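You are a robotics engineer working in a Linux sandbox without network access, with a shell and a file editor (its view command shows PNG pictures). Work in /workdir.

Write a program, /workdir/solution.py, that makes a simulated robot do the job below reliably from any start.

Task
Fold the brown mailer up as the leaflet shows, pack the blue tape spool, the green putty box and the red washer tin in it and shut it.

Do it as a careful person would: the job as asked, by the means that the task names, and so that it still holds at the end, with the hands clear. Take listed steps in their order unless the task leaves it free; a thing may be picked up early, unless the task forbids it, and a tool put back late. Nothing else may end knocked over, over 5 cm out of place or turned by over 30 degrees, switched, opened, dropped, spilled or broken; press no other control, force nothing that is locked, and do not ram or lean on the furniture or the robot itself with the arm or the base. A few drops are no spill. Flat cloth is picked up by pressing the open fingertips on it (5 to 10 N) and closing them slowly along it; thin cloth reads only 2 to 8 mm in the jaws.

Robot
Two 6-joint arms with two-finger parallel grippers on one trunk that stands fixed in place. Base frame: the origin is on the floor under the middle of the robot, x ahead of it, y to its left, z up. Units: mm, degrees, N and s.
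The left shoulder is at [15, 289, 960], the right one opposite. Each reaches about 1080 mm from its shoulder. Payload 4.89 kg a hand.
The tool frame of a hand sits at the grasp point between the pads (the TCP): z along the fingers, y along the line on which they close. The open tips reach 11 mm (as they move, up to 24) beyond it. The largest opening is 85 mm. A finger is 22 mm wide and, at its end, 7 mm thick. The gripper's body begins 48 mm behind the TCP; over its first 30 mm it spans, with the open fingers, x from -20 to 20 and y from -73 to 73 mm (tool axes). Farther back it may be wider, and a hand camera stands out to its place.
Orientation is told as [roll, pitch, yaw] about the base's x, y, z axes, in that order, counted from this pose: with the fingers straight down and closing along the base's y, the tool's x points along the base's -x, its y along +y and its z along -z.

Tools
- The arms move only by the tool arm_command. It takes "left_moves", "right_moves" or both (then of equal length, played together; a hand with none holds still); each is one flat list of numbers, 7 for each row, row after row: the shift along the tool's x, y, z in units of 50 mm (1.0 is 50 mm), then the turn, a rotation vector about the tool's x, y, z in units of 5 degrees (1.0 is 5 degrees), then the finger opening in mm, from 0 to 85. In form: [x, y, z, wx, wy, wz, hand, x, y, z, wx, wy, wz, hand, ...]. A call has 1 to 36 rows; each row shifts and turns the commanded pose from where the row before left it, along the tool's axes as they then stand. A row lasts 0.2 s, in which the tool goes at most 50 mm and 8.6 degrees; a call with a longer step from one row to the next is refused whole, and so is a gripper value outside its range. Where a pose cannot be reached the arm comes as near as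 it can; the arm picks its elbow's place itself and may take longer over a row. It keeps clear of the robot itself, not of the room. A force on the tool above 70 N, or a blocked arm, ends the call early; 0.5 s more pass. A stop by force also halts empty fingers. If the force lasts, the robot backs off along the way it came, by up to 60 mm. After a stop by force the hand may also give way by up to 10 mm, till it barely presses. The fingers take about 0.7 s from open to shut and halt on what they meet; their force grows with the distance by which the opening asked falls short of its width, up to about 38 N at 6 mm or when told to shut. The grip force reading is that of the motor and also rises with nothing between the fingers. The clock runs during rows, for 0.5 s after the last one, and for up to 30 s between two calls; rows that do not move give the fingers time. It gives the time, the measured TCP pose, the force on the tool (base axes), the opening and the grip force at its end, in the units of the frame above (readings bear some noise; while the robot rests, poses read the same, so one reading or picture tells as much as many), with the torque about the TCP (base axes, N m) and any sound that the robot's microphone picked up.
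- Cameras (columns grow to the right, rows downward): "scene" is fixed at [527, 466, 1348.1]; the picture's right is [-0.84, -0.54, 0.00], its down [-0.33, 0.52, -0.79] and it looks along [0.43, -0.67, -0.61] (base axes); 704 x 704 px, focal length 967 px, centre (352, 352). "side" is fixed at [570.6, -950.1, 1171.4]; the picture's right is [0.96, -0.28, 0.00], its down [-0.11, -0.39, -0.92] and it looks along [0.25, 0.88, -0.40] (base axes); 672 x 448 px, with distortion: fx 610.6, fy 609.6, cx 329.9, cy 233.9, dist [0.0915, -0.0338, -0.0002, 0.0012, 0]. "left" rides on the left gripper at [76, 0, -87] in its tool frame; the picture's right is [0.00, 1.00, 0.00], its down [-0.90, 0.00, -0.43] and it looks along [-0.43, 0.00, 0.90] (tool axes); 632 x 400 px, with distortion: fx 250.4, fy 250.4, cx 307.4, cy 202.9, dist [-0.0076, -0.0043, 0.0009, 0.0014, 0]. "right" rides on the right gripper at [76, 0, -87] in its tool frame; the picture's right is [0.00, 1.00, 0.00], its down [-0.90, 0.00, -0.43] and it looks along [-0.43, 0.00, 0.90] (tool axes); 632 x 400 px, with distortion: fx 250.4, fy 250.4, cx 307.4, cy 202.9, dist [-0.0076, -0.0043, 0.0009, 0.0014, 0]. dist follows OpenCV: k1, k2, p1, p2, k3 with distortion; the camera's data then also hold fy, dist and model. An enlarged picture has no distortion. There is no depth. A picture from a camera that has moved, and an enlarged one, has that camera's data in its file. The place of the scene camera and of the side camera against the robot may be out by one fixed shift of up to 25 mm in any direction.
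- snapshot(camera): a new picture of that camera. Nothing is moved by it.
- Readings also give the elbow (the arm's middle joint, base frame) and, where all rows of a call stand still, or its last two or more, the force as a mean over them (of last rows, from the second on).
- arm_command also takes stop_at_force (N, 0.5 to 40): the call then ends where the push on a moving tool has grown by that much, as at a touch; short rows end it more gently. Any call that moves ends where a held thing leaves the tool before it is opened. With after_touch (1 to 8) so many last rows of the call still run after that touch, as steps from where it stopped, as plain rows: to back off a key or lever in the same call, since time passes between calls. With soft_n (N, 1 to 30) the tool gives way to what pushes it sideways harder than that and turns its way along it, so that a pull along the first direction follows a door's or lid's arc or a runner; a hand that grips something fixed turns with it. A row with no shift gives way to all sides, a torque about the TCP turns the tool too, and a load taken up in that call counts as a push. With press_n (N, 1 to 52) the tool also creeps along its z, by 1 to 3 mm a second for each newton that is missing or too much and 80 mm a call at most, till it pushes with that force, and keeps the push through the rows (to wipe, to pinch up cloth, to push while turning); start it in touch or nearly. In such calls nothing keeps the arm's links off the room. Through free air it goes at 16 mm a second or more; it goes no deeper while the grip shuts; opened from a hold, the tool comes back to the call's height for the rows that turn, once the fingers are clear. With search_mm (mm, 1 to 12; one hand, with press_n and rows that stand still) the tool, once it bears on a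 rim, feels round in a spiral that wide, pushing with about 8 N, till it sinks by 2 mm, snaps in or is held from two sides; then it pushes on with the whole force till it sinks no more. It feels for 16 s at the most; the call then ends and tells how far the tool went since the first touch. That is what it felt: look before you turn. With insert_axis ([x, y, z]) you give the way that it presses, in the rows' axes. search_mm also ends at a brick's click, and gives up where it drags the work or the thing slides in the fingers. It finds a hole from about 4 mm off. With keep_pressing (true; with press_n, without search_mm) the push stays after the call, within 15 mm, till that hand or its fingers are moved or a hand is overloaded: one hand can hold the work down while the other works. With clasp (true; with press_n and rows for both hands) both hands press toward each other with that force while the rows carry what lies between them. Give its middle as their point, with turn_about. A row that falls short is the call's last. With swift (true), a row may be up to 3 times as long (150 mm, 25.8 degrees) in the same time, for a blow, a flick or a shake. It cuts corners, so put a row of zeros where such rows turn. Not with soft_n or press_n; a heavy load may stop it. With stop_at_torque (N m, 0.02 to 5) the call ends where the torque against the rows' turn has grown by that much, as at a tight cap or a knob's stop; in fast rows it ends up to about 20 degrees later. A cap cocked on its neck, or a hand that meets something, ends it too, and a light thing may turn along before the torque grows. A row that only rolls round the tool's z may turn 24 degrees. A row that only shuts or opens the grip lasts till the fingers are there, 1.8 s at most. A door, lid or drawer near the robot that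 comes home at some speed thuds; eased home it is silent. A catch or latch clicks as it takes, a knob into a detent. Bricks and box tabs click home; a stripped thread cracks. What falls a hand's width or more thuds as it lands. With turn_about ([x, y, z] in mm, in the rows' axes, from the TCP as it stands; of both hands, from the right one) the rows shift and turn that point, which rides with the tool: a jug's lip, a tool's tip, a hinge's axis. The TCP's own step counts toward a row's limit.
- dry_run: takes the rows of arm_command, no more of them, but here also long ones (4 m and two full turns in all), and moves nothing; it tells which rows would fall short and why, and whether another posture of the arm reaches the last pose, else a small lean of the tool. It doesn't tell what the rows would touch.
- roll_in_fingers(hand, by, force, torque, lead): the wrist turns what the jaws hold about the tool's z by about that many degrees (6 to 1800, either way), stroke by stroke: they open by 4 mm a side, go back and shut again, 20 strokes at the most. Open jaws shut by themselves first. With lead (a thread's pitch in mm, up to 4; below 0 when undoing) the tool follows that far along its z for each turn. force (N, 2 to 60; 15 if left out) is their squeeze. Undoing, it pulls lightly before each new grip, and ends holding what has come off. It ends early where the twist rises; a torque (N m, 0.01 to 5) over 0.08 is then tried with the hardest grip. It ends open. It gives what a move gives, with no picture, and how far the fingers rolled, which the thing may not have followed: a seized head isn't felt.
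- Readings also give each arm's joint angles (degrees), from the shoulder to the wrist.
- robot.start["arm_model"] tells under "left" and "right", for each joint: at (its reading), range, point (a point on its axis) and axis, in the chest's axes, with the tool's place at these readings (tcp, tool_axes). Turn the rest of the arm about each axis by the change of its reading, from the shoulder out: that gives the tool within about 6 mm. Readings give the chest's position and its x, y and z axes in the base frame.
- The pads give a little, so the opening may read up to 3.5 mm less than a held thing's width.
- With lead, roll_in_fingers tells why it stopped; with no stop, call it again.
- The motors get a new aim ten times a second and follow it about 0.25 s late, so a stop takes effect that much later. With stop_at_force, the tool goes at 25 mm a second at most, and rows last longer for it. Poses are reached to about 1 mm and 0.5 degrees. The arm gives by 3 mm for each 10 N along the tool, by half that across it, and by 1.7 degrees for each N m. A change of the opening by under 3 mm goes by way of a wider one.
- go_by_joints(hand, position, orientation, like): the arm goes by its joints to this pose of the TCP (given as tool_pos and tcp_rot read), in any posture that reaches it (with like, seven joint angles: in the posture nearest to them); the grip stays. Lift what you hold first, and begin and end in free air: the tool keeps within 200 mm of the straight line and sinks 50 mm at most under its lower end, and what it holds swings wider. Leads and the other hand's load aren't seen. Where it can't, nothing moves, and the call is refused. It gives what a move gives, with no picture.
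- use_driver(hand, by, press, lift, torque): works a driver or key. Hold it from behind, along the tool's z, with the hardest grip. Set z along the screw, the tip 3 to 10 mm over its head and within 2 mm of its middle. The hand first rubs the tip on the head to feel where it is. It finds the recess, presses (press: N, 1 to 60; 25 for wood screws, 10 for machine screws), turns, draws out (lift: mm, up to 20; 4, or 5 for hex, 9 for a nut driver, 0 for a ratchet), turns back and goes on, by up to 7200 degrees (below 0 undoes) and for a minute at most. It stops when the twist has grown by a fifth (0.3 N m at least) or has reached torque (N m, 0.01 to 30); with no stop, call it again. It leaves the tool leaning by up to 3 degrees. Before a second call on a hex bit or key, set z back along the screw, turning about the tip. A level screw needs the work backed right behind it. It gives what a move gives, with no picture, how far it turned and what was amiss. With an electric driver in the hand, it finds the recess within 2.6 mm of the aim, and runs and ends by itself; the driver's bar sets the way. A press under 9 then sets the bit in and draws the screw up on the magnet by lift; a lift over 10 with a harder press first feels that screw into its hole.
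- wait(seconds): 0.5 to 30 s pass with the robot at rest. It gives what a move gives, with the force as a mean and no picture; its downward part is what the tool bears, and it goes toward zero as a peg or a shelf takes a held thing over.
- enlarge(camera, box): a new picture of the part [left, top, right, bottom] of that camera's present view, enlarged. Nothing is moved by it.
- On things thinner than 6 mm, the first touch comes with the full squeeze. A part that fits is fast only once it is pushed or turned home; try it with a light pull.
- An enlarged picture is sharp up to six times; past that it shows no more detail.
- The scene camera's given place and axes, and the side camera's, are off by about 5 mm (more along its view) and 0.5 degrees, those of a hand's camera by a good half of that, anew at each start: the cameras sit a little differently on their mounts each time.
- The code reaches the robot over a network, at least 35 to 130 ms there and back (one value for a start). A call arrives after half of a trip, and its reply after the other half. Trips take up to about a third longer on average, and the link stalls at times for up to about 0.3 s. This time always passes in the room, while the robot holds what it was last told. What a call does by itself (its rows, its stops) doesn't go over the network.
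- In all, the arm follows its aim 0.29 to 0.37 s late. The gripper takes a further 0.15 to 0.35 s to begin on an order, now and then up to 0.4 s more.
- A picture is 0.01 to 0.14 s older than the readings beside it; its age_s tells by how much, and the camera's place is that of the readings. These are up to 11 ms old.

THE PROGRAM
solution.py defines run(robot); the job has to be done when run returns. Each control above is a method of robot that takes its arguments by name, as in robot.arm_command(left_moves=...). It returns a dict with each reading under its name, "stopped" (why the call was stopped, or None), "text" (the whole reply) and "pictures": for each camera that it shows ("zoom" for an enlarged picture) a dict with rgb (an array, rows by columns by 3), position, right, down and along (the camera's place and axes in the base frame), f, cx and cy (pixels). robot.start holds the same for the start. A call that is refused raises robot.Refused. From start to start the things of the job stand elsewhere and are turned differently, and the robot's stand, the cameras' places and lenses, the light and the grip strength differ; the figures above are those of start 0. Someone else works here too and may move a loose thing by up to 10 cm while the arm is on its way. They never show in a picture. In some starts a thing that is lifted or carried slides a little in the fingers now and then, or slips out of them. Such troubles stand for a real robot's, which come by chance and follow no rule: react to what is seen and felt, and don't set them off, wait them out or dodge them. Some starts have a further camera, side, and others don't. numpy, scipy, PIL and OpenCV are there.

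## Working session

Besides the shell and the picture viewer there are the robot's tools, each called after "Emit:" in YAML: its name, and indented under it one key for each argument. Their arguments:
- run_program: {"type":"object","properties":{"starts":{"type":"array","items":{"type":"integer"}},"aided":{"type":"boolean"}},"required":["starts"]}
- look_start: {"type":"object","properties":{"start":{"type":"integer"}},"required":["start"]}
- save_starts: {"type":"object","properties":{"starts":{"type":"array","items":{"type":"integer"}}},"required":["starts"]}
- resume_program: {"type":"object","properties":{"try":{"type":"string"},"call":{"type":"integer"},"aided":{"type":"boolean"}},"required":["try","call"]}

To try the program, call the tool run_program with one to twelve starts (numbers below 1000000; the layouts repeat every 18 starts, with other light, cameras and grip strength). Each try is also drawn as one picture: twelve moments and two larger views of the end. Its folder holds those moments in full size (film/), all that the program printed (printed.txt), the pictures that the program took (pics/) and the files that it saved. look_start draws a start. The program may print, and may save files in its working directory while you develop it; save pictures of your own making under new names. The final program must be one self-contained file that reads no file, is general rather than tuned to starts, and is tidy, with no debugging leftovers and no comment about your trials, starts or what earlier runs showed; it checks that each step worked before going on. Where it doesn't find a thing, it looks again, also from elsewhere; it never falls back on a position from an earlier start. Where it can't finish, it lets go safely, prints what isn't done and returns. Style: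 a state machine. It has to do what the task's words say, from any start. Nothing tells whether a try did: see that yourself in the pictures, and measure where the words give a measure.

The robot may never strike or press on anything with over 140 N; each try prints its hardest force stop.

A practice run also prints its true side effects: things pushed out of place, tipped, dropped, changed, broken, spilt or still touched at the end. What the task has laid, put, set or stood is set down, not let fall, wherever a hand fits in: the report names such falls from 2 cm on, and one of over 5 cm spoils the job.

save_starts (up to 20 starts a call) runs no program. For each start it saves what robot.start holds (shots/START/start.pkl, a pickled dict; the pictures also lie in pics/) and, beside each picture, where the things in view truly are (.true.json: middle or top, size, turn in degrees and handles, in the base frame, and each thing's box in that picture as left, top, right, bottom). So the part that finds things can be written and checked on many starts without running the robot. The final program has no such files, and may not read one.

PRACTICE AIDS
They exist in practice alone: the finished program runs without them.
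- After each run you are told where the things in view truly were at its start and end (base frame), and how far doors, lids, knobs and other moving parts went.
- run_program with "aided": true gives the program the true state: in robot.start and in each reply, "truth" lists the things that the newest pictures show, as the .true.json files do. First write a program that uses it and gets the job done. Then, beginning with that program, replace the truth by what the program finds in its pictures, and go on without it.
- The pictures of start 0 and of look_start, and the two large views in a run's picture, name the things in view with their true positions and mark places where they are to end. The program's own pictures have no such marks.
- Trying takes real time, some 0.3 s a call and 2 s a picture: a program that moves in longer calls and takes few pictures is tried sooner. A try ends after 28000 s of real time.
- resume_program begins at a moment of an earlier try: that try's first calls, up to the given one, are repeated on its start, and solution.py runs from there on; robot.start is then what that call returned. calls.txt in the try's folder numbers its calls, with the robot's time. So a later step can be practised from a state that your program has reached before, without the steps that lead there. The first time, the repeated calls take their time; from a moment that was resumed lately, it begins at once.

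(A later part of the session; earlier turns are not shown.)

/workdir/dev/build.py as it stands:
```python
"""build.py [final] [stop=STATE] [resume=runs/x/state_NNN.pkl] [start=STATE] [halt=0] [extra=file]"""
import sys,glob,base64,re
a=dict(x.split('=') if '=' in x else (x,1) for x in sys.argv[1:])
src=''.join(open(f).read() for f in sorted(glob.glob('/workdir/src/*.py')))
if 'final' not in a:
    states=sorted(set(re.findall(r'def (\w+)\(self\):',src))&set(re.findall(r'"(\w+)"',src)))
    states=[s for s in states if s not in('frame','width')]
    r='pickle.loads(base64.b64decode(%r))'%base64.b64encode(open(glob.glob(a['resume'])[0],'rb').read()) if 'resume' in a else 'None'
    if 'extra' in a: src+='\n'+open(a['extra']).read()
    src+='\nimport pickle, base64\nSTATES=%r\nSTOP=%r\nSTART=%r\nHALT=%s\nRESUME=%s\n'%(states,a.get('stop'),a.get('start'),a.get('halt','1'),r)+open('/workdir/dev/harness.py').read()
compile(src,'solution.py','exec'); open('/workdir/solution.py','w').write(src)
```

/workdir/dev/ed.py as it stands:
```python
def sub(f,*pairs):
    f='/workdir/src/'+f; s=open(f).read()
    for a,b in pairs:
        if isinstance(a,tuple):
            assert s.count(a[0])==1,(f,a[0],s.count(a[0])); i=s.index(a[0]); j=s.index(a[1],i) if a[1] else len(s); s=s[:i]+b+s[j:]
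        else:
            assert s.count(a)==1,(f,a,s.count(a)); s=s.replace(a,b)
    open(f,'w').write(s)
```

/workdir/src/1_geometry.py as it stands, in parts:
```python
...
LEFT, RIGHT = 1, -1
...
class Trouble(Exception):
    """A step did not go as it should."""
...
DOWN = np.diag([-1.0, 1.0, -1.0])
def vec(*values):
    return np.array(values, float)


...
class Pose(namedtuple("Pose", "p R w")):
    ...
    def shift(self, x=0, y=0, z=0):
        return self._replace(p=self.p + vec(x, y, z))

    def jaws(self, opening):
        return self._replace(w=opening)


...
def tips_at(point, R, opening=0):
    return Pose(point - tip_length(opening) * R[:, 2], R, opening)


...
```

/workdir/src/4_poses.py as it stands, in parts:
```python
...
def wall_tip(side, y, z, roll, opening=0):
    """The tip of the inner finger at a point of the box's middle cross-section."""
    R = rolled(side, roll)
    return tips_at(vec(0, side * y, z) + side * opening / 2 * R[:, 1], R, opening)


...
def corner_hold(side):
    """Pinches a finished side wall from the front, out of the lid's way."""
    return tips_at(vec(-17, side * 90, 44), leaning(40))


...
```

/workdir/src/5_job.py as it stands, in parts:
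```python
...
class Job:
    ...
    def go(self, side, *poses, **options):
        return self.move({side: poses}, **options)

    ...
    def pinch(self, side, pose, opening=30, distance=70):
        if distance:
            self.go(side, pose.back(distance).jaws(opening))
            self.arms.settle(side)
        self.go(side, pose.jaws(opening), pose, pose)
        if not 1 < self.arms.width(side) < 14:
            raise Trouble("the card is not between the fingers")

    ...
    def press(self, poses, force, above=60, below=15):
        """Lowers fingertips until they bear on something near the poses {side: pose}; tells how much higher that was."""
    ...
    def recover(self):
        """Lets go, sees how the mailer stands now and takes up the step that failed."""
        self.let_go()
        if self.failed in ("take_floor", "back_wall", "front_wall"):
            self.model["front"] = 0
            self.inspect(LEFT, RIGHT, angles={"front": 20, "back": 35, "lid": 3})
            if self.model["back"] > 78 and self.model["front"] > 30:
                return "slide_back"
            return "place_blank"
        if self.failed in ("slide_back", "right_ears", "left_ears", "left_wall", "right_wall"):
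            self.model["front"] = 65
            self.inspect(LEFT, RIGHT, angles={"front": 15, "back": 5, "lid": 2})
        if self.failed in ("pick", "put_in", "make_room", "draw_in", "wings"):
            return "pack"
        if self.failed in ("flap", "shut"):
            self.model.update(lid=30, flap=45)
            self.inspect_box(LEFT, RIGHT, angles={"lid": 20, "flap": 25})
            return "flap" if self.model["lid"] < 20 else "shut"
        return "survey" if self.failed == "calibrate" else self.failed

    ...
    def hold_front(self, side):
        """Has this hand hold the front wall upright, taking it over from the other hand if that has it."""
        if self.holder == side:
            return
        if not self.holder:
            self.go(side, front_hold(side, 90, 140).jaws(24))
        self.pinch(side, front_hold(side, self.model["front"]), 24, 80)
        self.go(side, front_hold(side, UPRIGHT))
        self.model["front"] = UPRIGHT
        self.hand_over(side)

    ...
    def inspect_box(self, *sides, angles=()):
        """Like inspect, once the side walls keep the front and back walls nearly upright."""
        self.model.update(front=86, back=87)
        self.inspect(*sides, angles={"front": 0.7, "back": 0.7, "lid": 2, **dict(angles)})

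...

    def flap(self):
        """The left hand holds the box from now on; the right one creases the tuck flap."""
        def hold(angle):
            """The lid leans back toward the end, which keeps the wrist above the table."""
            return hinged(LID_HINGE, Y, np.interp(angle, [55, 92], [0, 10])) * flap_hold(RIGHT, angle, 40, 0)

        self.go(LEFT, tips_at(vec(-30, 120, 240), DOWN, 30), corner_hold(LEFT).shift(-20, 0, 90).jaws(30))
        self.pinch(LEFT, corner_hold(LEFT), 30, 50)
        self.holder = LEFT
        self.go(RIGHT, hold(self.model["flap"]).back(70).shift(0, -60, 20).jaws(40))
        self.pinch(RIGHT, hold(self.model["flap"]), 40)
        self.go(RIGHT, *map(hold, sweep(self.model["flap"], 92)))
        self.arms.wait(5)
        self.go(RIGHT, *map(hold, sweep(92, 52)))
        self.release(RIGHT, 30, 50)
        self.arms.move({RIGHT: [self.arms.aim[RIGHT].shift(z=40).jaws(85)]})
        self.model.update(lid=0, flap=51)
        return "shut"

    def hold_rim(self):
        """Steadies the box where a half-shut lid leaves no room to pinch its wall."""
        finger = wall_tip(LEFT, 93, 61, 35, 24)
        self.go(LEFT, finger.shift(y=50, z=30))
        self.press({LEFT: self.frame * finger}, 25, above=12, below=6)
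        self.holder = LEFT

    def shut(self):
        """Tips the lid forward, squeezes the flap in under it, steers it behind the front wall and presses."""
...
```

```bash
cd /workdir; cat runs/059_start109/log.txt | sed -E 's/ (lbe|lfe|rbe|rfe|liw|riw|lwt|rwt)[0-9]+//g' | cut -c1-135 | head -62
```

```text
== recover call 388 t 704.4 T 674,-177,721 y-1 t0 bw83 l64 tf-6
  . 389 r[718,-375,957] F[0,-1,-1] w83.4 T 674,-177,721 y-1 t0 bw83 l64 tf-6
  . 390 r[716,-377,1018] F[-1,1,0] w83.4 T 674,-177,721 y-1 t0 bw83 l64 tf-6
  . 391 l[678,53,961] F[0,0,0] w84.9 r[671,-378,960] F[1,1,0] w83.4 T 674,-177,721 y-1 t0 bw83 l64 tf-6
 fit 393 lr q0.76 x=677.1 y=-175.9 yaw=-1.2 front=86.0 back=87.5 lid=60.2 flap=-7.0 err [ 3.1  1.1 -0.2]
== shut call 393 t 708.5 T 674,-177,721 y-1 t0 bw83 l64 tf-6
  . 394 l[679,-11,826] F[0,0,1] w23.7 T 674,-177,721 y-1 t0 bw83 fw83 l64 tf-6
  . 395 l[679,-61,804] F[0,0,0] w23.7 T 674,-177,721 y-1 t0 bw83 fw83 l64 tf-6
  . 396 l[680,-60,793] F[0,1,0] w24.6 T 674,-177,721 y-1 t0 bw83 fw83 l64 tf-6 ! stopped in row 6 (left hand): the force on the tool ch
  . 397 l[680,-61,792] F[-5,3,14] w25.2 T 674,-177,721 y-1 t0 bw83 fw83 l64 tf-6
  . 398 r[632,-194,915] F[0,1,1] w83.4 T 674,-177,721 y-1 t0 bw84 fw83 l64 tf-6
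  . 399 r[623,-194,842] F[0,0,0] w83.4 T 675,-177,721 y-1 t0 bw84 fw83 l66 tf-6
  . 400 r[640,-196,848] F[-3,-2,2] w56.6 T 682,-177,721 y2 t0 bw84 fw83 l71 tf-25
  . 401 r[649,-196,830] F[-4,1,3] w57.3 T 685,-178,721 y4 t0 bw84 fw83 l81 tf-42
  . 402 r[651,-196,828] F[0,0,1] w43.5 T 685,-178,721 y4 t0 bw84 fw83 l70 tf-25
  . 403 l[681,-10,857] F[0,0,0] w24.7 T 686,-178,722 y4 t0 bw84 fw83 l70 tf-25
  . 404 r[647,-196,820] F[-1,0,1] w43.5 T 686,-177,721 y3 t0 bw84 fw83 l74 tf-24
  . 405 r[644,-196,812] F[-1,1,2] w43.5 T 687,-177,721 y3 t0 bw84 fw83 l79 tf-22
  . 406 r[644,-196,823] F[-1,1,2] w56.6 T 688,-178,721 y2 t0 bw84 fw83 l80 tf-35
  . 407 r[639,-196,798] F[0,-2,2] w56.6 T 688,-177,721 y1 t0 bw84 fw83 l98 tf-52
  . 408 l[682,-10,857] F[0,0,0] w24.2 r[639,-196,798] F[-1,0,4] w56.6 T 688,-177,721 y1 t0 bw84 fw83 l98 tf-52
  . 409 r[637,-197,886] F[0,0,0] w56.0 T 685,-178,721 y2 t0 bw84 fw83 l64 tf-7
  . 410 l[671,40,961] F[0,1,0] w85.0 r[660,-390,961] F[0,1,1] w83.2 T 685,-178,721 y2 t0 bw84 fw83 l64 tf-7
 fit 412 lr q0.73 x=685.1 y=-177.4 yaw=1.4 front=85.9 back=85.5 lid=62.1 err [ 0.1  0.6 -0.6]
TROUBLE shut the lid does not stay shut
== recover call 412 t 750.0 T 685,-178,721 y2 t0 bw84 fw83 l64 tf-7
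  . 413 l[669,36,960] F[0,0,-1] w85.0 r[681,-394,961] F[0,0,0] w83.2 T 685,-178,721 y2 t0 bw84 fw83 l64 tf-7
 fit 415 lr q0.59 x=686.7 y=-177.2 yaw=1.6 front=86.0 back=86.8 lid=50.8 flap=43.6 err [ 1.7  0.8 -0.4]
== shut call 415 t 751.6 T 685,-178,721 y2 t0 bw84 fw83 l64 tf-7
  . 416 l[682,-12,822] F[0,0,0] w24.3 T 685,-178,721 y2 t0 bw84 fw83 l64 tf-7
  . 417 l[686,-62,803] F[0,0,0] w24.3 T 685,-178,721 y2 t0 bw84 fw83 l64 tf-7
  . 418 l[685,-63,793] F[0,0,0] w24.3 T 685,-178,721 y2 t0 bw84 fw83 l64 tf-7 ! stopped in row 6 (left hand): the force on the tool cha
  . 419 l[685,-63,792] F[0,1,10] w25.0 T 685,-178,721 y2 t0 bw84 fw83 l64 tf-7
  . 420 r[656,-201,923] F[0,0,0] w83.2 T 685,-178,721 y2 t0 bw84 fw83 l64 tf-7
  . 421 r[638,-197,851] F[1,1,1] w83.2 T 685,-178,721 y2 t0 bw84 fw83 l64 tf-7
  . 422 r[654,-199,855] F[-4,-3,3] w56.6 T 692,-178,721 y5 t0 bw84 fw83 l68 tf-23
  . 423 r[663,-197,836] F[-3,1,3] w56.6 T 693,-178,721 y6 t0 bw84 fw83 l79 tf-46
  . 424 r[664,-198,834] F[-2,0,2] w43.3 T 694,-178,721 y7 t0 bw84 fw83 l66 tf-28
  . 425 l[683,-9,860] F[0,0,0] w24.4 T 695,-178,721 y6 t0 bw83 fw83 l67 tf-27
  . 426 r[660,-199,826] F[1,1,0] w43.1 T 695,-178,721 y6 t0 bw84 fw83 l71 tf-27
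  . 427 r[655,-199,820] F[0,0,2] w43.4 T 694,-178,721 y6 t0 bw84 fw83 l75 tf-24
  . 428 r[652,-198,813] F[0,-1,2] w43.0 T 695,-177,721 y5 t0 bw84 fw83 l78 tf-21
  . 429 r[652,-198,823] F[-1,1,2] w56.5 T 695,-178,721 y5 t0 bw84 fw83 l79 tf-36
  . 430 r[649,-198,799] F[-1,2,4] w56.5 T 697,-178,721 y4 t0 bw84 fw83 l97 tf-52
  . 431 l[683,-9,860] F[0,0,0] w24.4 r[649,-198,799] F[0,1,3] w56.5 T 697,-178,721 y4 t0 bw84 fw83 l97 tf-52
  . 432 r[649,-197,888] F[0,-1,0] w56.0 T 698,-178,721 y4 t0 bw84 fw83 l64 tf-7
  . 433 l[669,35,960] F[0,1,0] w84.8 r[675,-392,962] F[0,0,0] w83.2 T 698,-178,721 y4 t0 bw84 fw83 l64 tf-7
 fit 435 lr q0.67 x=697.8 y=-177.7 yaw=3.9 front=85.8 back=85.3 lid=62.2 err [-0.2  0.3 -0.1]
TROUBLE shut the lid does not stay shut
== recover call 435 t 794.4 T 698,-178,721 y4 t0 bw84 fw83 l64 tf-7
  . 436 l[673,37,962] F[0,0,-1] w84.8 r[702,-392,960] F[-1,0,0] w83.2 T 698,-178,721 y4 t0 bw84 fw83 l64 tf-7
 fit 438 lr q0.62 x=699.6 y=-177.5 yaw=4.0 front=86.0 back=86.8 lid=51.3 flap=29.3 err [ 1.6  0.5 -0. ]
== shut call 438 t 796.0 T 698,-178,721 y4 t0 bw84 fw83 l64 tf-7
  . 439 l[692,-8,825] F[0,0,-1] w24.1 T 698,-178,721 y4 t0 bw84 fw83 l64 tf-7
  . 440 l[695,-60,804] F[0,-1,0] w24.1 T 698,-178,721 y4 t0 bw84 fw83 l64 tf-7
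  . 441 l[695,-62,793] F[0,0,0] w24.1 T 698,-178,721 y4 t0 bw84 fw83 l64 tf-7 ! stopped in row 6 (left hand): the force on the tool cha
  . 442 l[695,-61,791] F[-6,0,12] w25.8 T 698,-178,721 y4 t0 bw84 fw83 l64 tf-7
  . 443 r[670,-197,922] F[0,0,-1] w83.2 T 698,-178,721 y4 t0 bw84 fw83 l64 tf-7
  . 444 r[652,-201,850] F[0,1,0] w83.2 T 698,-178,721 y4 t0 bw84 fw83 l64 tf-7
  . 445 r[665,-203,854] F[-1,0,2] w54.6 T 706,-177,721 y7 t0 bw84 fw83 l66 tf-14 ! stopped in row 7 (right hand): the held thing left t
  . 446 r[668,-200,853] F[1,0,0] w63.1 T 710,-176,721 y9 t0 bw84 fw83 l65 tf-7
  . 447 r[676,-200,834] F[-2,0,2] w56.8 T 720,-175,721 y14 t0 bw84 fw83 l72 tf-10
```

```bash
cd /workdir/dev; cat > /tmp/e.py <<'EOF'
from ed import sub
sub('5_job.py',
('''        if self.failed in ("flap", "shut"):
            self.model.update(lid=30, flap=45)
            self.inspect_box(LEFT, RIGHT, angles={"lid": 20, "flap": 25})
            return "flap" if self.model["lid"] < 20 else "shut"
''','''        if self.failed == "flap":
            self.model["flap"] = 25
            self.inspect_box(LEFT, RIGHT, angles={"lid": 4, "flap": 25})
        if self.failed == "shut":
            self.model.update(lid=35, flap=50)
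            self.inspect_box(LEFT, RIGHT, angles={"lid": 20, "flap": 5})
'''),
('''        if not self.holder:
            self.hold_rim()
''','''        self.hold_box()
'''),
('''    def hold_rim(self):
        """Steadies the box where a half-shut lid leaves no room to pinch its wall."""
        finger = wall_tip(LEFT, 93, 61, 35, 24)
        self.go(LEFT, finger.shift(y=50, z=30))
        self.press({LEFT: self.frame * finger}, 25, above=12, below=6)
        self.holder = LEFT

''',''),
('''    def flap(self):
        """The left hand holds the box from now on; the right one creases the tuck flap."""
''','''    def hold_box(self):
        """The left hand pinches its side wall or, where a half-shut lid leaves no room for that, bears on the rim."""
        if self.holder:
            return
        if self.model["lid"] < 27:
            self.go(LEFT, tips_at(vec(-50, 120, 240), DOWN, 30), corner_hold(LEFT).shift(-35, 0, 90).jaws(30))
            self.pinch(LEFT, corner_hold(LEFT), 30, 50)
        else:
            finger = wall_tip(LEFT, 93, 61, 30, 24)
            self.go(LEFT, finger.shift(y=50, z=30))
            self.press({LEFT: self.frame * finger}, 40, above=12, below=6)
        self.holder = LEFT

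    def flap(self):
        """The right hand creases the tuck flap while the left one holds the box."""
'''),
('''        self.go(LEFT, tips_at(vec(-30, 120, 240), DOWN, 30), corner_hold(LEFT).shift(-20, 0, 90).jaws(30))
        self.pinch(LEFT, corner_hold(LEFT), 30, 50)
        self.holder = LEFT
        self.go(RIGHT, hold(''','''        self.hold_box()
        self.go(RIGHT, hold('''))
EOF
PYTHONPATH=.:$PYTHONPATH python3 /tmp/e.py
cat > x_f.py <<'EOF'
_done = Counter()
def _kind(): return int(round(JOB.robot.start['left_tool_pos'][0] * 10)) % 3
_laf = lid_and_flap
def lid_and_flap(lid, flap, opening):
    if not _done['l'] and (_kind() == 1 and lid > 64 or _kind() == 2 and flap > 100):
        _done['l'] = 1; raise Trouble("injected in shut")
    if _kind() == 0 and not _done['l']:
        if lid > 67: _done['l'] = 1
        return _laf(lid, 50, 56)
    return _laf(lid, flap, opening)
EOF
cd ..; python3 dev/build.py halt=0 extra=dev/x_f.py; sed -n '/def hold_box/,/^def run/p' src/5_job.py | head -60
```

```text
    def hold_box(self):
        """The left hand pinches its side wall or, where a half-shut lid leaves no room for that, bears on the rim."""
        if self.holder:
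            return
        if self.model["lid"] < 27:
            self.go(LEFT, tips_at(vec(-50, 120, 240), DOWN, 30), corner_hold(LEFT).shift(-35, 0, 90).jaws(30))
            self.pinch(LEFT, corner_hold(LEFT), 30, 50)
        else:
            finger = wall_tip(LEFT, 93, 61, 30, 24)
            self.go(LEFT, finger.shift(y=50, z=30))
            self.press({LEFT: self.frame * finger}, 40, above=12, below=6)
        self.holder = LEFT

    def flap(self):
        """The right hand creases the tuck flap while the left one holds the box."""
        def hold(angle):
            """The lid leans back toward the end, which keeps the wrist above the table."""
            return hinged(LID_HINGE, Y, np.interp(angle, [55, 92], [0, 10])) * flap_hold(RIGHT, angle, 40, 0)

        self.hold_box()
        self.go(RIGHT, hold(self.model["flap"]).back(70).shift(0, -60, 20).jaws(40))
        self.pinch(RIGHT, hold(self.model["flap"]), 40)
        self.go(RIGHT, *map(hold, sweep(self.model["flap"], 92)))
        self.arms.wait(5)
        self.go(RIGHT, *map(hold, sweep(92, 52)))
        self.release(RIGHT, 30, 50)
        self.arms.move({RIGHT: [self.arms.aim[RIGHT].shift(z=40).jaws(85)]})
        self.model.update(lid=0, flap=51)
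        return "shut"

    def shut(self):
        """Tips the lid forward, squeezes the flap in under it, steers it behind the front wall and presses."""
        def push(lid):
            return lid_push(lid, np.interp(lid, [0, 30], [14, 22]), 0, 85)

        self.hold_box()
        start = self.model["lid"] - 12
        lid = np.clip(start + 15, 32, 58)
        self.go(RIGHT, push(start).shift(z=70))
        self.arms.settle(RIGHT)
        self.go(RIGHT, *map(push, sweep(start, lid - 2, 5)), *[lid_push(lid, 22, tilt, 85) for tilt in sweep(0, lid - 68, 6)])
        self.go(RIGHT, *[lid_push(lid, 22, lid - 68, opening) for opening in (75, 65, 56, 56)], step=4)
        self.go(RIGHT, *[lid_and_flap(lid, flap, 56) for flap in sweep(50, 90, 5)])
        self.go(RIGHT, *[lid_and_flap(lid, 114, 43)] * 3, step=3)
        self.release(LEFT, 24, 90)
        self.holder = None
        for angle in sweep(lid, 68, 6)[1:]:
            self.go(RIGHT, lid_and_flap(angle, 114, 43), step=5)
        self.go(RIGHT, lid_push(69, 38, 28, 56), lid_push(70, 38, 0, 56), step=3)
        self.go(RIGHT, *[lid_push(angle, 38, 0, 56) for angle in (78, 86, 92)], step=4)
        self.arms.wait(8)
        self.arms.move({RIGHT: [self.arms.aim[RIGHT].shift(z=90)]})
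        self.model.update(lid=80, flap=88)
        self.inspect_box(LEFT, RIGHT, angles={"lid": 15})
        if self.model["lid"] < 82:
            raise Trouble("the lid does not stay shut")
        return "done"


def run(robot):
```

Emit:
run_program:
  starts: [100,109,104,110]
  aided: true

```text
start 100: the program ran to its end; ended at 700 s after 341 calls; force stops 0; side effects: none; picture: runs/060_start100/film.png
truly, at the start (base frame, mm): brown mailer middle [717.0, -97.0, 721.0], turned -91.0 degrees; blue tape spool middle [913.0, 81.0, 728.0], turned -70.0 degrees; brown mailer inside top [721.0, -97.0, 723.0], turned -91.0 degrees; green putty box middle [876.0, -390.0, 729.0], turned 166.0 degrees; red washer tin middle [888.0, 267.0, 728.0], turned 99.0 degrees; brown mailer left front ear middle [638.0, 18.0, 721.0], turned to -0.0 degrees (shut 90.0, open 0.0); brown mailer left inner wall middle [721.0, 90.0, 721.0], turned to 0.0 degrees (shut 90.0, open 0.0); brown mailer left wall top middle [720.0, 58.0, 721.0], turned to 0.0 degrees (shut 90.0, open 0.0); brown mailer left outer wall middle [719.0, 26.0, 721.0], turned to -0.0 degrees (shut 90.0, open 0.0); brown mailer right inner wall middle [713.0, -283.0, 721.0], turned to 0.0 degrees (shut 90.0, open 0.0); brown mailer right wall top middle [714.0, -252.0, 721.0], turned to 0.0 degrees (shut 90.0, open 0.0); brown mailer right front ear middle [633.0, -209.0, 721.0], turned to -0.0 degrees (shut 90.0, open 0.0); brown mailer right outer wall middle [714.0, -219.0, 721.0], turned to -0.0 degrees (shut 90.0, open 0.0); brown mailer front wall middle [634.0, -95.0, 721.0], turned to -0.0 degrees (shut 90.0, open 0.0); brown mailer left back ear middle [801.0, 15.0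, 721.0], turned to 0.0 degrees (shut 90.0, open 0.0); brown mailer right back ear middle [796.0, -212.0, 721.0], turned to 0.0 degrees (shut 90.0, open 0.0)
truly, at the end (base frame, mm): brown mailer middle [737.0, -155.0, 721.0], turned -78.0 degrees; blue tape spool middle [749.0, -108.0, 731.0], turned -39.0 degrees; brown mailer inside top [741.0, -154.0, 723.0], turned -78.0 degrees; green putty box middle [753.0, -214.0, 732.0], turned -158.0 degrees; red washer tin middle [718.0, -165.0, 731.0], turned 123.0 degrees; brown mailer left lid wing middle [725.0, -74.0, 794.0], turned to 90.2 degrees (shut 90.0, open 0.0); brown mailer right lid wing middle [759.0, -235.0, 794.0], turned to 88.7 degrees (shut 90.0, open 0.0); brown mailer left wall top middle [719.0, -67.0, 780.0], turned to 89.1 degrees (shut 90.0, open 0.0); brown mailer right wall top middle [756.0, -243.0, 780.0], turned to 89.9 degrees (shut 90.0, open 0.0); brown mailer left outer wall middle [718.0, -63.0, 751.0], turned to 89.5 degrees (shut 90.0, open 0.0); brown mailer right outer wall middle [757.0, -247.0, 751.0], turned to 89.5 degrees (shut 90.0, open 0.0); brown mailer tuck flap middle [690.0, -165.0, 850.0], turned to 17.6 degrees (shut 90.0, open 0.0); brown mailer left front ear middle [686.0, -74.0, 752.0], turned to 89.4 degrees (shut 90.0, open 0.0); brown mailer right front ear middle [723.0, -250.0, 752.0], turned to 89.4 degrees (shut 90.0, open 0.0); brown mailer left inner wall middle [720.0, -70.0, 751.0], turned to 90.2 degrees (shut 90.0, open 0.0); brown mailer right inner wall middle [755.0, -240.0, 751.0], turned to 89.4 degrees (shut 90.0, open 0.0)
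truly, parts that move: brown mailer left front ear turns from 90 (shut) to 0 (open) degrees: -0 at the start, -0 to 154.2 on the way, 89.4 at the end; brown mailer left inner wall turns from 90 (shut) to 0 (open) degrees: 0 at the start, 0 to 107.5 on the way, 90.2 at the end; brown mailer left wall top turns from 90 (shut) to 0 (open) degrees: 0 at the start, -0.1 to 99.2 on the way, 89.1 at the end; brown mailer left outer wall turns from 90 (shut) to 0 (open) degrees: -0 at the start, -0 to 90.5 on the way, 89.5 at the end; brown mailer right inner wall turns from 90 (shut) to 0 (open) degrees: 0 at the start, 0 to 109.8 on the way, 89.4 at the end; brown mailer right wall top turns from 90 (shut) to 0 (open) degrees: 0 at the start, -0.2 to 97.9 on the way, 89.9 at the end; brown mailer right front ear turns from 90 (shut) to 0 (open) degrees: -0 at the start, -0 to 157.7 on the way, 89.4 at the end; brown mailer right outer wall turns from 90 (shut) to 0 (open) degrees: -0 at the start, -0 to 90.4 on the way, 89.5 at the end
shut: the lid does not stay shut
shut: the lid does not stay shut
shut: the lid does not stay shut
Not done: the step 'shut' and all after it, so the mailer is not shut. Packed: blue tape spool, green putty box, red washer tin.

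start 109: the program ran to its end; ended at 728 s after 384 calls; force stops 0; side effects: none; picture: runs/060_start109/film.png
truly, at the start (base frame, mm): brown mailer middle [715.0, -234.0, 721.0], turned -87.0 degrees; blue tape spool middle [997.0, -26.0, 728.0], turned 142.0 degrees; brown mailer inside top [719.0, -234.0, 723.0], turned -87.0 degrees; green putty box middle [947.0, -469.0, 729.0], turned -3.0 degrees; red washer tin middle [876.0, 116.0, 728.0], turned 68.0 degrees; brown mailer right inner wall middle [724.0, -421.0, 721.0], turned to 0.0 degrees (shut 90.0, open 0.0); brown mailer right front ear middle [639.0, -352.0, 721.0], turned to -0.0 degrees (shut 90.0, open 0.0); brown mailer right wall top middle [722.0, -389.0, 721.0], turned to 0.0 degrees (shut 90.0, open 0.0); brown mailer right outer wall middle [721.0, -357.0, 721.0], turned to -0.0 degrees (shut 90.0, open 0.0); brown mailer left inner wall middle [707.0, -48.0, 721.0], turned to 0.0 degrees (shut 90.0, open 0.0); brown mailer left front ear middle [629.0, -125.0, 721.0], turned to -0.0 degrees (shut 90.0, open 0.0); brown mailer left wall top middle [709.0, -80.0, 721.0], turned to 0.0 degrees (shut 90.0, open 0.0); brown mailer right back ear middle [802.0, -344.0, 721.0], turned to 0.0 degrees (shut 90.0, open 0.0); brown mailer left outer wall middle [710.0, -112.0, 721.0], turned to -0.0 degrees (shut 90.0, open 0.0); brown mailer front wall middle [633.0, -238.0, 721.0], turned to -0.0 degrees (shut 90.0, open 0.0); brown mailer left back ear middle [792.0, -117.0, 721.0], turned to 0.0 degrees (shut 90.0, open 0.0)
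truly, at the end (base frame, mm): brown mailer middle [708.0, -164.0, 721.0], turned -92.0 degrees; blue tape spool middle [731.0, -119.0, 731.0], turned -179.0 degrees; brown mailer inside top [712.0, -164.0, 723.0], turned -92.0 degrees; green putty box middle [711.0, -225.0, 732.0], turned 6.0 degrees; red washer tin middle [684.0, -166.0, 731.0], turned 87.0 degrees; brown mailer right lid wing middle [703.0, -246.0, 793.0], turned to 88.7 degrees (shut 90.0, open 0.0); brown mailer left lid wing middle [708.0, -82.0, 793.0], turned to 90.0 degrees (shut 90.0, open 0.0); brown mailer right wall top middle [705.0, -254.0, 780.0], turned to 83.8 degrees (shut 90.0, open 0.0); brown mailer left wall top middle [711.0, -74.0, 780.0], turned to 87.4 degrees (shut 90.0, open 0.0); brown mailer right outer wall middle [705.0, -257.0, 751.0], turned to 89.6 degrees (shut 90.0, open 0.0); brown mailer right front ear middle [672.0, -253.0, 752.0], turned to 89.4 degrees (shut 90.0, open 0.0); brown mailer right inner wall middle [705.0, -250.0, 752.0], turned to 95.4 degrees (shut 90.0, open 0.0); brown mailer left outer wall middle [712.0, -70.0, 751.0], turned to 89.5 degrees (shut 90.0, open 0.0); brown mailer left front ear middle [678.0, -73.0, 752.0], turned to 89.5 degrees (shut 90.0, open 0.0); brown mailer left inner wall middle [711.0, -77.0, 751.0], turned to 91.9 degrees (shut 90.0, open 0.0); brown mailer right back ear middle [735.0, -255.0, 749.0], turned to 89.5 degrees (shut 90.0, open 0.0)
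truly, parts that move: brown mailer right inner wall turns from 90 (shut) to 0 (open) degrees: 0 at the start, 0 to 109.5 on the way, 95.4 at the end; brown mailer right front ear turns from 90 (shut) to 0 (open) degrees: -0 at the start, -0 to 154.2 on the way, 89.4 at the end; brown mailer right wall top turns from 90 (shut) to 0 (open) degrees: 0 at the start, 0 to 91.3 on the way, 83.8 at the end; brown mailer right outer wall turns from 90 (shut) to 0 (open) degrees: -0 at the start, -0 to 90.4 on the way, 89.6 at the end; brown mailer left inner wall turns from 90 (shut) to 0 (open) degrees: 0 at the start, 0 to 98.8 on the way, 91.9 at the end; brown mailer left front ear turns from 90 (shut) to 0 (open) degrees: -0 at the start, -0 to 149.3 on the way, 89.5 at the end; brown mailer left wall top turns from 90 (shut) to 0 (open) degrees: 0 at the start, -0.2 to 99.3 on the way, 87.4 at the end; brown mailer right back ear turns from 90 (shut) to 0 (open) degrees: 0 at the start, -35 to 147.9 on the way, 89.5 at the end
shut: injected in shut
shut: the lid does not stay shut
shut: the lid does not stay shut
Not done: the step 'shut' and all after it, so the mailer is not shut. Packed: blue tape spool, green putty box, red washer tin.

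start 104: the program ran to its end; ended at 814 s after 414 calls; force stops 0; side effects: none; picture: runs/060_start104/film.png
truly, at the start (base frame, mm): brown mailer middle [746.0, -256.0, 721.0], turned 18.0 degrees; blue tape spool middle [777.0, 155.0, 728.0], turned 142.0 degrees; brown mailer inside top [745.0, -252.0, 723.0], turned 18.0 degrees; green putty box middle [847.0, -404.0, 729.0], turned 173.0 degrees; red washer tin middle [927.0, 39.0, 728.0], turned -141.0 degrees; brown mailer left front ear middle [663.0, -369.0, 721.0], turned to -0.0 degrees (shut 90.0, open 0.0); brown mailer left wall top middle [599.0, -304.0, 721.0], turned to -0.0 degrees (shut 90.0, open 0.0); brown mailer left outer wall middle [630.0, -294.0, 721.0], turned to -0.0 degrees (shut 90.0, open 0.0); brown mailer left inner wall middle [569.0, -313.0, 721.0], turned to -0.0 degrees (shut 90.0, open 0.0); brown mailer front wall middle [772.0, -335.0, 721.0], turned to 0.0 degrees (shut 90.0, open 0.0); brown mailer left back ear middle [613.0, -213.0, 721.0], turned to 0.0 degrees (shut 90.0, open 0.0); brown mailer tuck flap middle [672.0, -26.0, 721.0], turned to -0.0 degrees (shut 90.0, open 0.0); brown mailer back wall middle [721.0, -177.0, 721.0], turned to -0.0 degrees (shut 90.0, open 0.0); brown mailer left lid wing middle [597.0, -131.0, 721.0], turned to 0.0 degrees (shut 90.0, open 0.0); brown mailer lid middle [696.0, -100.0, 721.0], turned to -0.0 degrees (shut 90.0, open 0.0); brown mailer right front ear middle [879.0, -299.0, 721.0], turned to -0.0 degrees (shut 90.0, open 0.0)
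truly, at the end (base frame, mm): brown mailer middle [681.0, -171.0, 721.0], turned -89.0 degrees; blue tape spool middle [703.0, -127.0, 731.0], turned 167.0 degrees; brown mailer inside top [685.0, -171.0, 723.0], turned -89.0 degrees; green putty box middle [686.0, -224.0, 732.0], turned -169.0 degrees; red washer tin middle [663.0, -173.0, 731.0], turned -115.0 degrees; brown mailer right wall top middle [683.0, -261.0, 780.0], turned to 87.9 degrees (shut 90.0, open 0.0); brown mailer left wall top middle [679.0, -81.0, 780.0], turned to 85.1 degrees (shut 90.0, open 0.0); brown mailer right outer wall middle [683.0, -264.0, 751.0], turned to 89.5 degrees (shut 90.0, open 0.0); brown mailer right lid wing middle [683.0, -253.0, 757.0], turned to 90.1 degrees (shut 90.0, open 0.0); brown mailer left outer wall middle [679.0, -77.0, 751.0], turned to 89.5 degrees (shut 90.0, open 0.0); brown mailer left lid wing middle [679.0, -89.0, 757.0], turned to 91.6 degrees (shut 90.0, open 0.0); brown mailer right front ear middle [649.0, -262.0, 752.0], turned to 89.6 degrees (shut 90.0, open 0.0); brown mailer left front ear middle [646.0, -81.0, 752.0], turned to 89.4 degrees (shut 90.0, open 0.0); brown mailer right inner wall middle [683.0, -257.0, 751.0], turned to 91.4 degrees (shut 90.0, open 0.0); brown mailer left inner wall middle [679.0, -84.0, 752.0], turned to 94.3 degrees (shut 90.0, open 0.0); brown mailer right back ear middle [713.0, -260.0, 749.0], turned to 89.5 degrees (shut 90.0, open 0.0)
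truly, parts that move: brown mailer left front ear turns from 90 (shut) to 0 (open) degrees: -0 at the start, -0 to 153.9 on the way, 89.4 at the end; brown mailer left wall top turns from 90 (shut) to 0 (open) degrees: -0 at the start, -0.2 to 99.3 on the way, 85.1 at the end; brown mailer left outer wall turns from 90 (shut) to 0 (open) degrees: -0 at the start, -0 to 90.4 on the way, 89.5 at the end; brown mailer left inner wall turns from 90 (shut) to 0 (open) degrees: -0 at the start, -0 to 109.1 on the way, 94.3 at the end; brown mailer front wall turns from 90 (shut) to 0 (open) degrees: 0 at the start, -0.4 to 89.8 on the way, 83.5 at the end; brown mailer left back ear turns from 90 (shut) to 0 (open) degrees: 0 at the start, -24.3 to 148.4 on the way, 89.5 at the end; brown mailer tuck flap turns from 90 (shut) to 0 (open) degrees: -0 at the start, -0.9 to 112.7 on the way, 89.4 at the end; brown mailer back wall turns from 90 (shut) to 0 (open) degrees: -0 at the start, -0.2 to 151.3 on the way, 91.3 at the end
shut: injected in shut
The mailer is folded, packed and shut.

start 110: the program ran to its end; ended at 757 s after 352 calls; force stops 0; side effects: none; picture: runs/060_start110/film.png
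truly, at the start (base frame, mm): brown mailer middle [761.0, -304.0, 721.0], turned -73.0 degrees; blue tape spool middle [881.0, 124.0, 728.0], turned 109.0 degrees; brown mailer inside top [765.0, -303.0, 723.0], turned -73.0 degrees; green putty box middle [912.0, -446.0, 729.0], turned -89.0 degrees; red washer tin middle [869.0, -60.0, 728.0], turned 1.0 degrees; brown mailer right front ear middle [715.0, -436.0, 721.0], turned to -0.0 degrees (shut 90.0, open 0.0); brown mailer front wall middle [682.0, -327.0, 721.0], turned to 0.0 degrees (shut 90.0, open 0.0); brown mailer right wall top middle [805.0, -452.0, 721.0], turned to 0.0 degrees (shut 90.0, open 0.0); brown mailer right inner wall middle [814.0, -483.0, 721.0], turned to 0.0 degrees (shut 90.0, open 0.0); brown mailer right outer wall middle [796.0, -421.0, 721.0], turned to -0.0 degrees (shut 90.0, open 0.0); yellow screen middle [737.0, 305.0, 741.0], turned -90.0 degrees; brown mailer left front ear middle [650.0, -218.0, 721.0], turned to -0.0 degrees (shut 90.0, open 0.0); brown mailer left inner wall middle [708.0, -125.0, 721.0], turned to 0.0 degrees (shut 90.0, open 0.0); brown mailer right back ear middle [872.0, -389.0, 721.0], turned to 0.0 degrees (shut 90.0, open 0.0); yellow screen middle [795.0, 305.0, 741.0], turned -90.0 degrees; screen board middle [795.0, 305.0, 729.0], turned -90.0 degrees
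truly, at the end (base frame, mm): brown mailer middle [690.0, -165.0, 721.0], turned -90.0 degrees; blue tape spool middle [715.0, -125.0, 731.0], turned 129.0 degrees; brown mailer inside top [694.0, -165.0, 723.0], turned -90.0 degrees; green putty box middle [692.0, -225.0, 732.0], turned 1.0 degrees; red washer tin middle [670.0, -172.0, 731.0], turned 64.0 degrees; brown mailer left wall top middle [690.0, -75.0, 780.0], turned to 84.9 degrees (shut 90.0, open 0.0); brown mailer right wall top middle [690.0, -255.0, 780.0], turned to 85.9 degrees (shut 90.0, open 0.0); brown mailer left outer wall middle [690.0, -71.0, 751.0], turned to 89.5 degrees (shut 90.0, open 0.0); brown mailer right outer wall middle [690.0, -259.0, 751.0], turned to 89.5 degrees (shut 90.0, open 0.0); brown mailer right lid wing middle [692.0, -247.0, 756.0], turned to 90.0 degrees (shut 90.0, open 0.0); brown mailer left lid wing middle [691.0, -84.0, 756.0], turned to 91.5 degrees (shut 90.0, open 0.0); brown mailer left front ear middle [656.0, -75.0, 752.0], turned to 89.6 degrees (shut 90.0, open 0.0); brown mailer left inner wall middle [690.0, -79.0, 752.0], turned to 94.3 degrees (shut 90.0, open 0.0); brown mailer right front ear middle [657.0, -255.0, 752.0], turned to 89.7 degrees (shut 90.0, open 0.0); brown mailer right inner wall middle [690.0, -251.0, 752.0], turned to 93.4 degrees (shut 90.0, open 0.0); brown mailer left back ear middle [720.0, -75.0, 749.0], turned to 89.5 degrees (shut 90.0, open 0.0)
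truly, parts that move: brown mailer right front ear turns from 90 (shut) to 0 (open) degrees: -0 at the start, -0 to 152 on the way, 89.7 at the end; brown mailer front wall turns from 90 (shut) to 0 (open) degrees: 0 at the start, -0.2 to 89.1 on the way, 83.2 at the end; brown mailer right wall top turns from 90 (shut) to 0 (open) degrees: 0 at the start, -0.2 to 90.7 on the way, 85.9 at the end; brown mailer right inner wall turns from 90 (shut) to 0 (open) degrees: 0 at the start, 0 to 103.4 on the way, 93.4 at the end; brown mailer right outer wall turns from 90 (shut) to 0 (open) degrees: -0 at the start, -0 to 90.4 on the way, 89.5 at the end; brown mailer left front ear turns from 90 (shut) to 0 (open) degrees: -0 at the start, -0 to 151.3 on the way, 89.6 at the end; brown mailer left inner wall turns from 90 (shut) to 0 (open) degrees: 0 at the start, 0 to 109.3 on the way, 94.3 at the end; brown mailer right back ear turns from 90 (shut) to 0 (open) degrees: 0 at the start, -34 to 151.9 on the way, 89.5 at the end
shut: injected in shut
shut: the lid does not stay shut
The mailer is folded, packed and shut.
```

```bash
cd /workdir; for s in 109 110; do echo "#### $s"; sed -n '/TROUBLE shut inj/,$p' runs/060_start$s/log.txt | sed -E 's/ (lbe|lfe|rbe|rfe|liw|riw|lwt|rwt|fw)[0-9]+//g; s/ ! stopped.*/ !/; s/,72[12] / /' | cut -c1-110 | sed -n '5,29p'; done; echo '#### 100';  sed -n '/TROUBLE shut/,$p' runs/060_start100/log.txt | sed -E 's/ (lbe|lfe|rbe|rfe|liw|riw|lwt|rwt|fw)[0-9]+//g; s/ ! stopped.*/ !/; s/,72[12] / /' | cut -c1-110 | sed -n '3,18p'
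```

```text
#### 109
  . 333 r[609,-184,903] F[0,0,0] w54.4 T 680,-164 y-1 t0 bw91 l33 tf68
  . 334 r[608,-186,960] F[-1,0,1] w54.4 T 680,-164 y-1 t0 bw91 l33 tf68
  . 335 l[670,48,960] F[1,0,0] w85.3 r[666,-380,959] F[0,0,0] w85.2 T 680,-164 y-1 t0 bw91 l33 tf68
 fit 337 lr q0.65 x=675.0 y=-163.7 yaw=-1.4 front=86.2 back=87.3 lid=37.2 flap=49.7 err [-5.   0.3 -0.4]
== shut call 337 t 637.4 T 680,-164 y-1 t0 bw91 l33 tf68
  . 338 l[680,-1,825] F[0,0,1] w23.6 T 680,-164 y-1 t0 bw91 l33 tf68
  . 339 l[679,-51,804] F[0,0,0] w23.6 T 680,-164 y-1 t0 bw91 l33 tf68
  . 340 l[679,-51,795] F[0,1,0] w24.0 T 680,-165 y-1 t0 bw91 l33 tf68 !
  . 341 l[679,-51,794] F[-5,2,19] w25.2 T 680,-165 y-1 t0 bw91 l33 tf68
  . 342 r[654,-181,933] F[0,0,-1] w85.2 T 681,-165 y-1 t0 bw91 l33 tf68
  . 343 r[647,-183,874] F[1,0,1] w85.2 T 681,-165 y-1 t0 bw91 l38 tf67
  . 344 r[663,-184,875] F[2,0,0] w56.9 T 681,-165 y-1 t0 bw91 l39 tf67
  . 345 r[667,-184,853] F[-2,0,1] w56.9 T 681,-165 y-1 t0 bw91 l39 tf86
  . 346 r[667,-184,851] F[-2,1,2] w43.7 T 681,-165 y-1 t0 bw91 l41 tf109
  . 347 l[681,-4,861] F[0,-1,0] w23.8 T 685,-164 y-1 t0 bw91 l42 tf104
  . 348 r[661,-184,845] F[0,1,1] w43.6 T 687,-164 y-2 t0 bw91 l48 tf100
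  . 349 r[654,-184,837] F[0,1,2] w43.7 T 688,-164 y-2 t0 bw91 l54 tf97
  . 350 r[650,-184,830] F[0,0,2] w43.5 T 690,-164 y-2 t0 bw91 l59 tf94
  . 351 r[646,-184,825] F[0,-1,8] w44.4 T 692,-164 y-2 t0 bw91 l62 tf92
  . 352 r[642,-183,822] F[-4,-2,22] w46.8 g14 T 692,-164 y-2 t0 bw91 l62 tf93
  . 353 r[642,-184,824] F[0,-1,2] w56.0 T 688,-165 y-2 t0 bw91 l70 tf67
  . 354 r[640,-184,803] F[3,-1,12] w57.8 T 688,-165 y-2 t0 bw91 l85 tf32
  . 355 l[681,-4,861] F[0,0,0] w23.8 r[640,-184,802] F[3,-1,12] w57.3 T 688,-164 y-2 t0 bw91 l86 tf24
  . 356 r[638,-182,889] F[0,0,0] w55.9 T 687,-164 y-2 t0 bw91 l52 tf44
  . 357 l[671,50,961] F[0,-1,-1] w85.0 r[659,-377,961] F[0,0,0] w84.9 T 687,-164 y-2 t0 bw91 l52 tf44
#### 110
  . 304 r[617,-188,901] F[-1,0,0] w54.8 T 687,-167 y0 t0 bw91 l32 tf67
  . 305 r[616,-187,960] F[0,0,0] w54.8 T 687,-167 y0 t0 bw91 l32 tf67
  . 306 l[678,47,962] F[0,0,0] w84.8 r[674,-383,960] F[0,0,-1] w85.2 T 687,-167 y0 t0 bw91 l32 tf67
 fit 308 lr q0.91 x=684.4 y=-166.8 yaw=0.1 front=87.0 back=88.3 lid=35.8 flap=49.1 err [-2.6  0.2  0.1]
== shut call 308 t 662.5 T 687,-167 y0 t0 bw91 l32 tf67
  . 309 l[686,-1,827] F[-1,-1,-1] w24.5 T 687,-167 y0 t0 bw91 l32 tf67
  . 310 l[686,-52,807] F[1,0,0] w24.5 T 687,-167 y0 t0 bw91 l32 tf67
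  . 311 l[687,-51,795] F[-1,0,0] w24.5 T 687,-167 y0 t0 bw91 l32 tf67 !
  . 312 l[688,-51,793] F[-8,4,20] w26.7 T 687,-167 y0 t0 bw91 l32 tf67
  . 313 r[666,-185,938] F[0,-1,0] w85.2 T 688,-167 y0 t0 bw91 l32 tf67
  . 314 r[657,-188,873] F[0,1,1] w85.2 T 688,-167 y0 t0 bw91 l38 tf67
  . 315 r[674,-187,873] F[0,0,0] w56.6 T 688,-167 y0 t0 bw91 l38 tf67
  . 316 r[676,-187,853] F[-1,0,1] w56.6 T 688,-167 y0 t0 bw91 l39 tf86
  . 317 r[677,-188,851] F[-3,0,2] w43.5 T 688,-167 y0 t0 bw91 l41 tf110
  . 318 l[686,-5,860] F[-1,1,0] w24.6 T 695,-166 y2 t0 bw91 l44 tf100
  . 319 r[671,-188,844] F[-1,1,2] w43.6 T 697,-166 y1 t0 bw91 l50 tf98
  . 320 r[665,-188,836] F[0,0,1] w43.7 T 698,-166 y1 t0 bw91 l55 tf95
  . 321 r[659,-188,828] F[1,2,1] w43.7 T 699,-166 y0 t0 bw91 l61 tf92
  . 322 r[653,-188,819] F[-1,-1,2] w44.0 T 701,-166 y0 t0 bw91 l67 tf86
  . 323 r[650,-188,811] F[-1,-2,5] w43.6 T 705,-165 y0 t0 bw91 l72 tf80
  . 324 r[650,-187,821] F[-1,1,2] w56.4 T 702,-165 y0 t0 bw91 l73 tf67
  . 325 r[648,-187,802] F[2,1,14] w58.8 T 702,-165 y0 t0 bw91 l86 tf23
  . 326 l[686,-5,860] F[0,0,-1] w24.6 r[647,-187,800] F[2,0,12] w58.0 T 701,-165 y0 t0 bw91 l87 tf11
  . 327 r[643,-188,885] F[0,0,0] w56.1 T 701,-165 y0 t0 bw91 l54 tf33
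  . 328 l[676,50,960] F[0,0,1] w85.3 r[673,-383,959] F[0,0,0] w84.9 T 701,-165 y0 t0 bw91 l54 tf33
#### 100
  . 294 l[678,49,960] F[-1,0,0] w85.2 r[679,-380,960] F[0,0,0] w85.2 T 694,-166 y0 t0 bw91 l53 tf36
 fit 296 lr q0.66 x=689.2 y=-166.4 yaw=0.3 front=86.1 back=87.3 lid=57.0 flap=48.7 err [-4.8 -0.4  0.3]
== shut call 296 t 613.5 T 694,-166 y0 t0 bw91 l53 tf36
  . 297 l[690,-4,825] F[0,0,0] w24.1 T 694,-166 y0 t0 bw91 l53 tf36
  . 298 l[690,-53,805] F[0,-1,-1] w24.1 T 694,-166 y0 t0 bw91 l53 tf36
  . 299 l[689,-54,795] F[0,1,0] w24.1 T 694,-166 y0 t0 bw91 l53 tf36 !
  . 300 l[689,-54,793] F[-4,0,20] w25.9 T 694,-166 y0 t0 bw91 l53 tf36
  . 301 r[646,-185,918] F[0,0,0] w85.2 T 694,-166 y0 t0 bw91 l53 tf36
  . 302 r[637,-187,842] F[0,0,0] w85.2 T 694,-166 y0 t0 bw91 l57 tf36
  . 303 r[652,-187,848] F[0,0,0] w56.6 T 694,-166 y0 t0 bw91 l57 tf36
  . 304 r[660,-188,828] F[-3,-1,1] w57.4 T 695,-166 y0 t0 bw91 l63 tf74
  . 305 r[661,-188,829] F[-5,1,6] w43.5 T 696,-166 y0 t0 bw91 l70 tf86
  . 306 l[688,-8,861] F[-1,0,0] w24.2 T 711,-161 y4 t0 bw91 l76 tf56
  . 307 r[659,-188,820] F[-1,-1,0] w43.1 T 712,-161 y4 t0 bw91 l80 tf55
  . 308 r[656,-188,812] F[-1,-1,1] w43.1 T 713,-161 y4 t0 bw91 l84 tf55
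  . 309 r[655,-188,822] F[0,0,2] w55.8 T 713,-161 y4 t0 bw91 l83 tf47
```

```bash
cd /workdir; for st in slide_back right_ears; do echo $st; for f in runs/05[0178]_*/log.txt runs/060_*/log.txt; do grep -B1 -m1 "^== $st" $f | head -1 | grep -oE " w[0-9.]+" | head -1; done | sort | uniq -c | tr '\n' ' '; echo; done; echo flap; for f in runs/051_*/log.txt runs/058_*/log.txt runs/060_*/log.txt; do grep -B3 -m1 "^== shut" $f | head -1 | grep -oE " w[0-9.]+" | tail -1; done | sort | uniq -c | tr '\n' ' '; python3 -m pyflakes --version
```

```text
slide_back
      1  w2.7       3  w2.9       1  w3.0       8  w3.1       9  w3.2      14  w3.3       4  w3.4       2  w3.5       1  w3.6       1  w3.7 
right_ears
      1  w2.5       3  w2.6       6  w2.7       5  w2.8       9  w2.9       5  w3.0       3  w3.1       3  w3.2       5  w3.3       2  w3.4       1  w3.5       1  w3.6 
flap
      1  w2.4       2  w2.5       1  w2.6       2  w2.7       3  w2.8       1  w2.9       1  w3.0       3  w3.1       2  w3.2       1  w3.3       2  w3.4 
python3.13: No module named pyflakes
```

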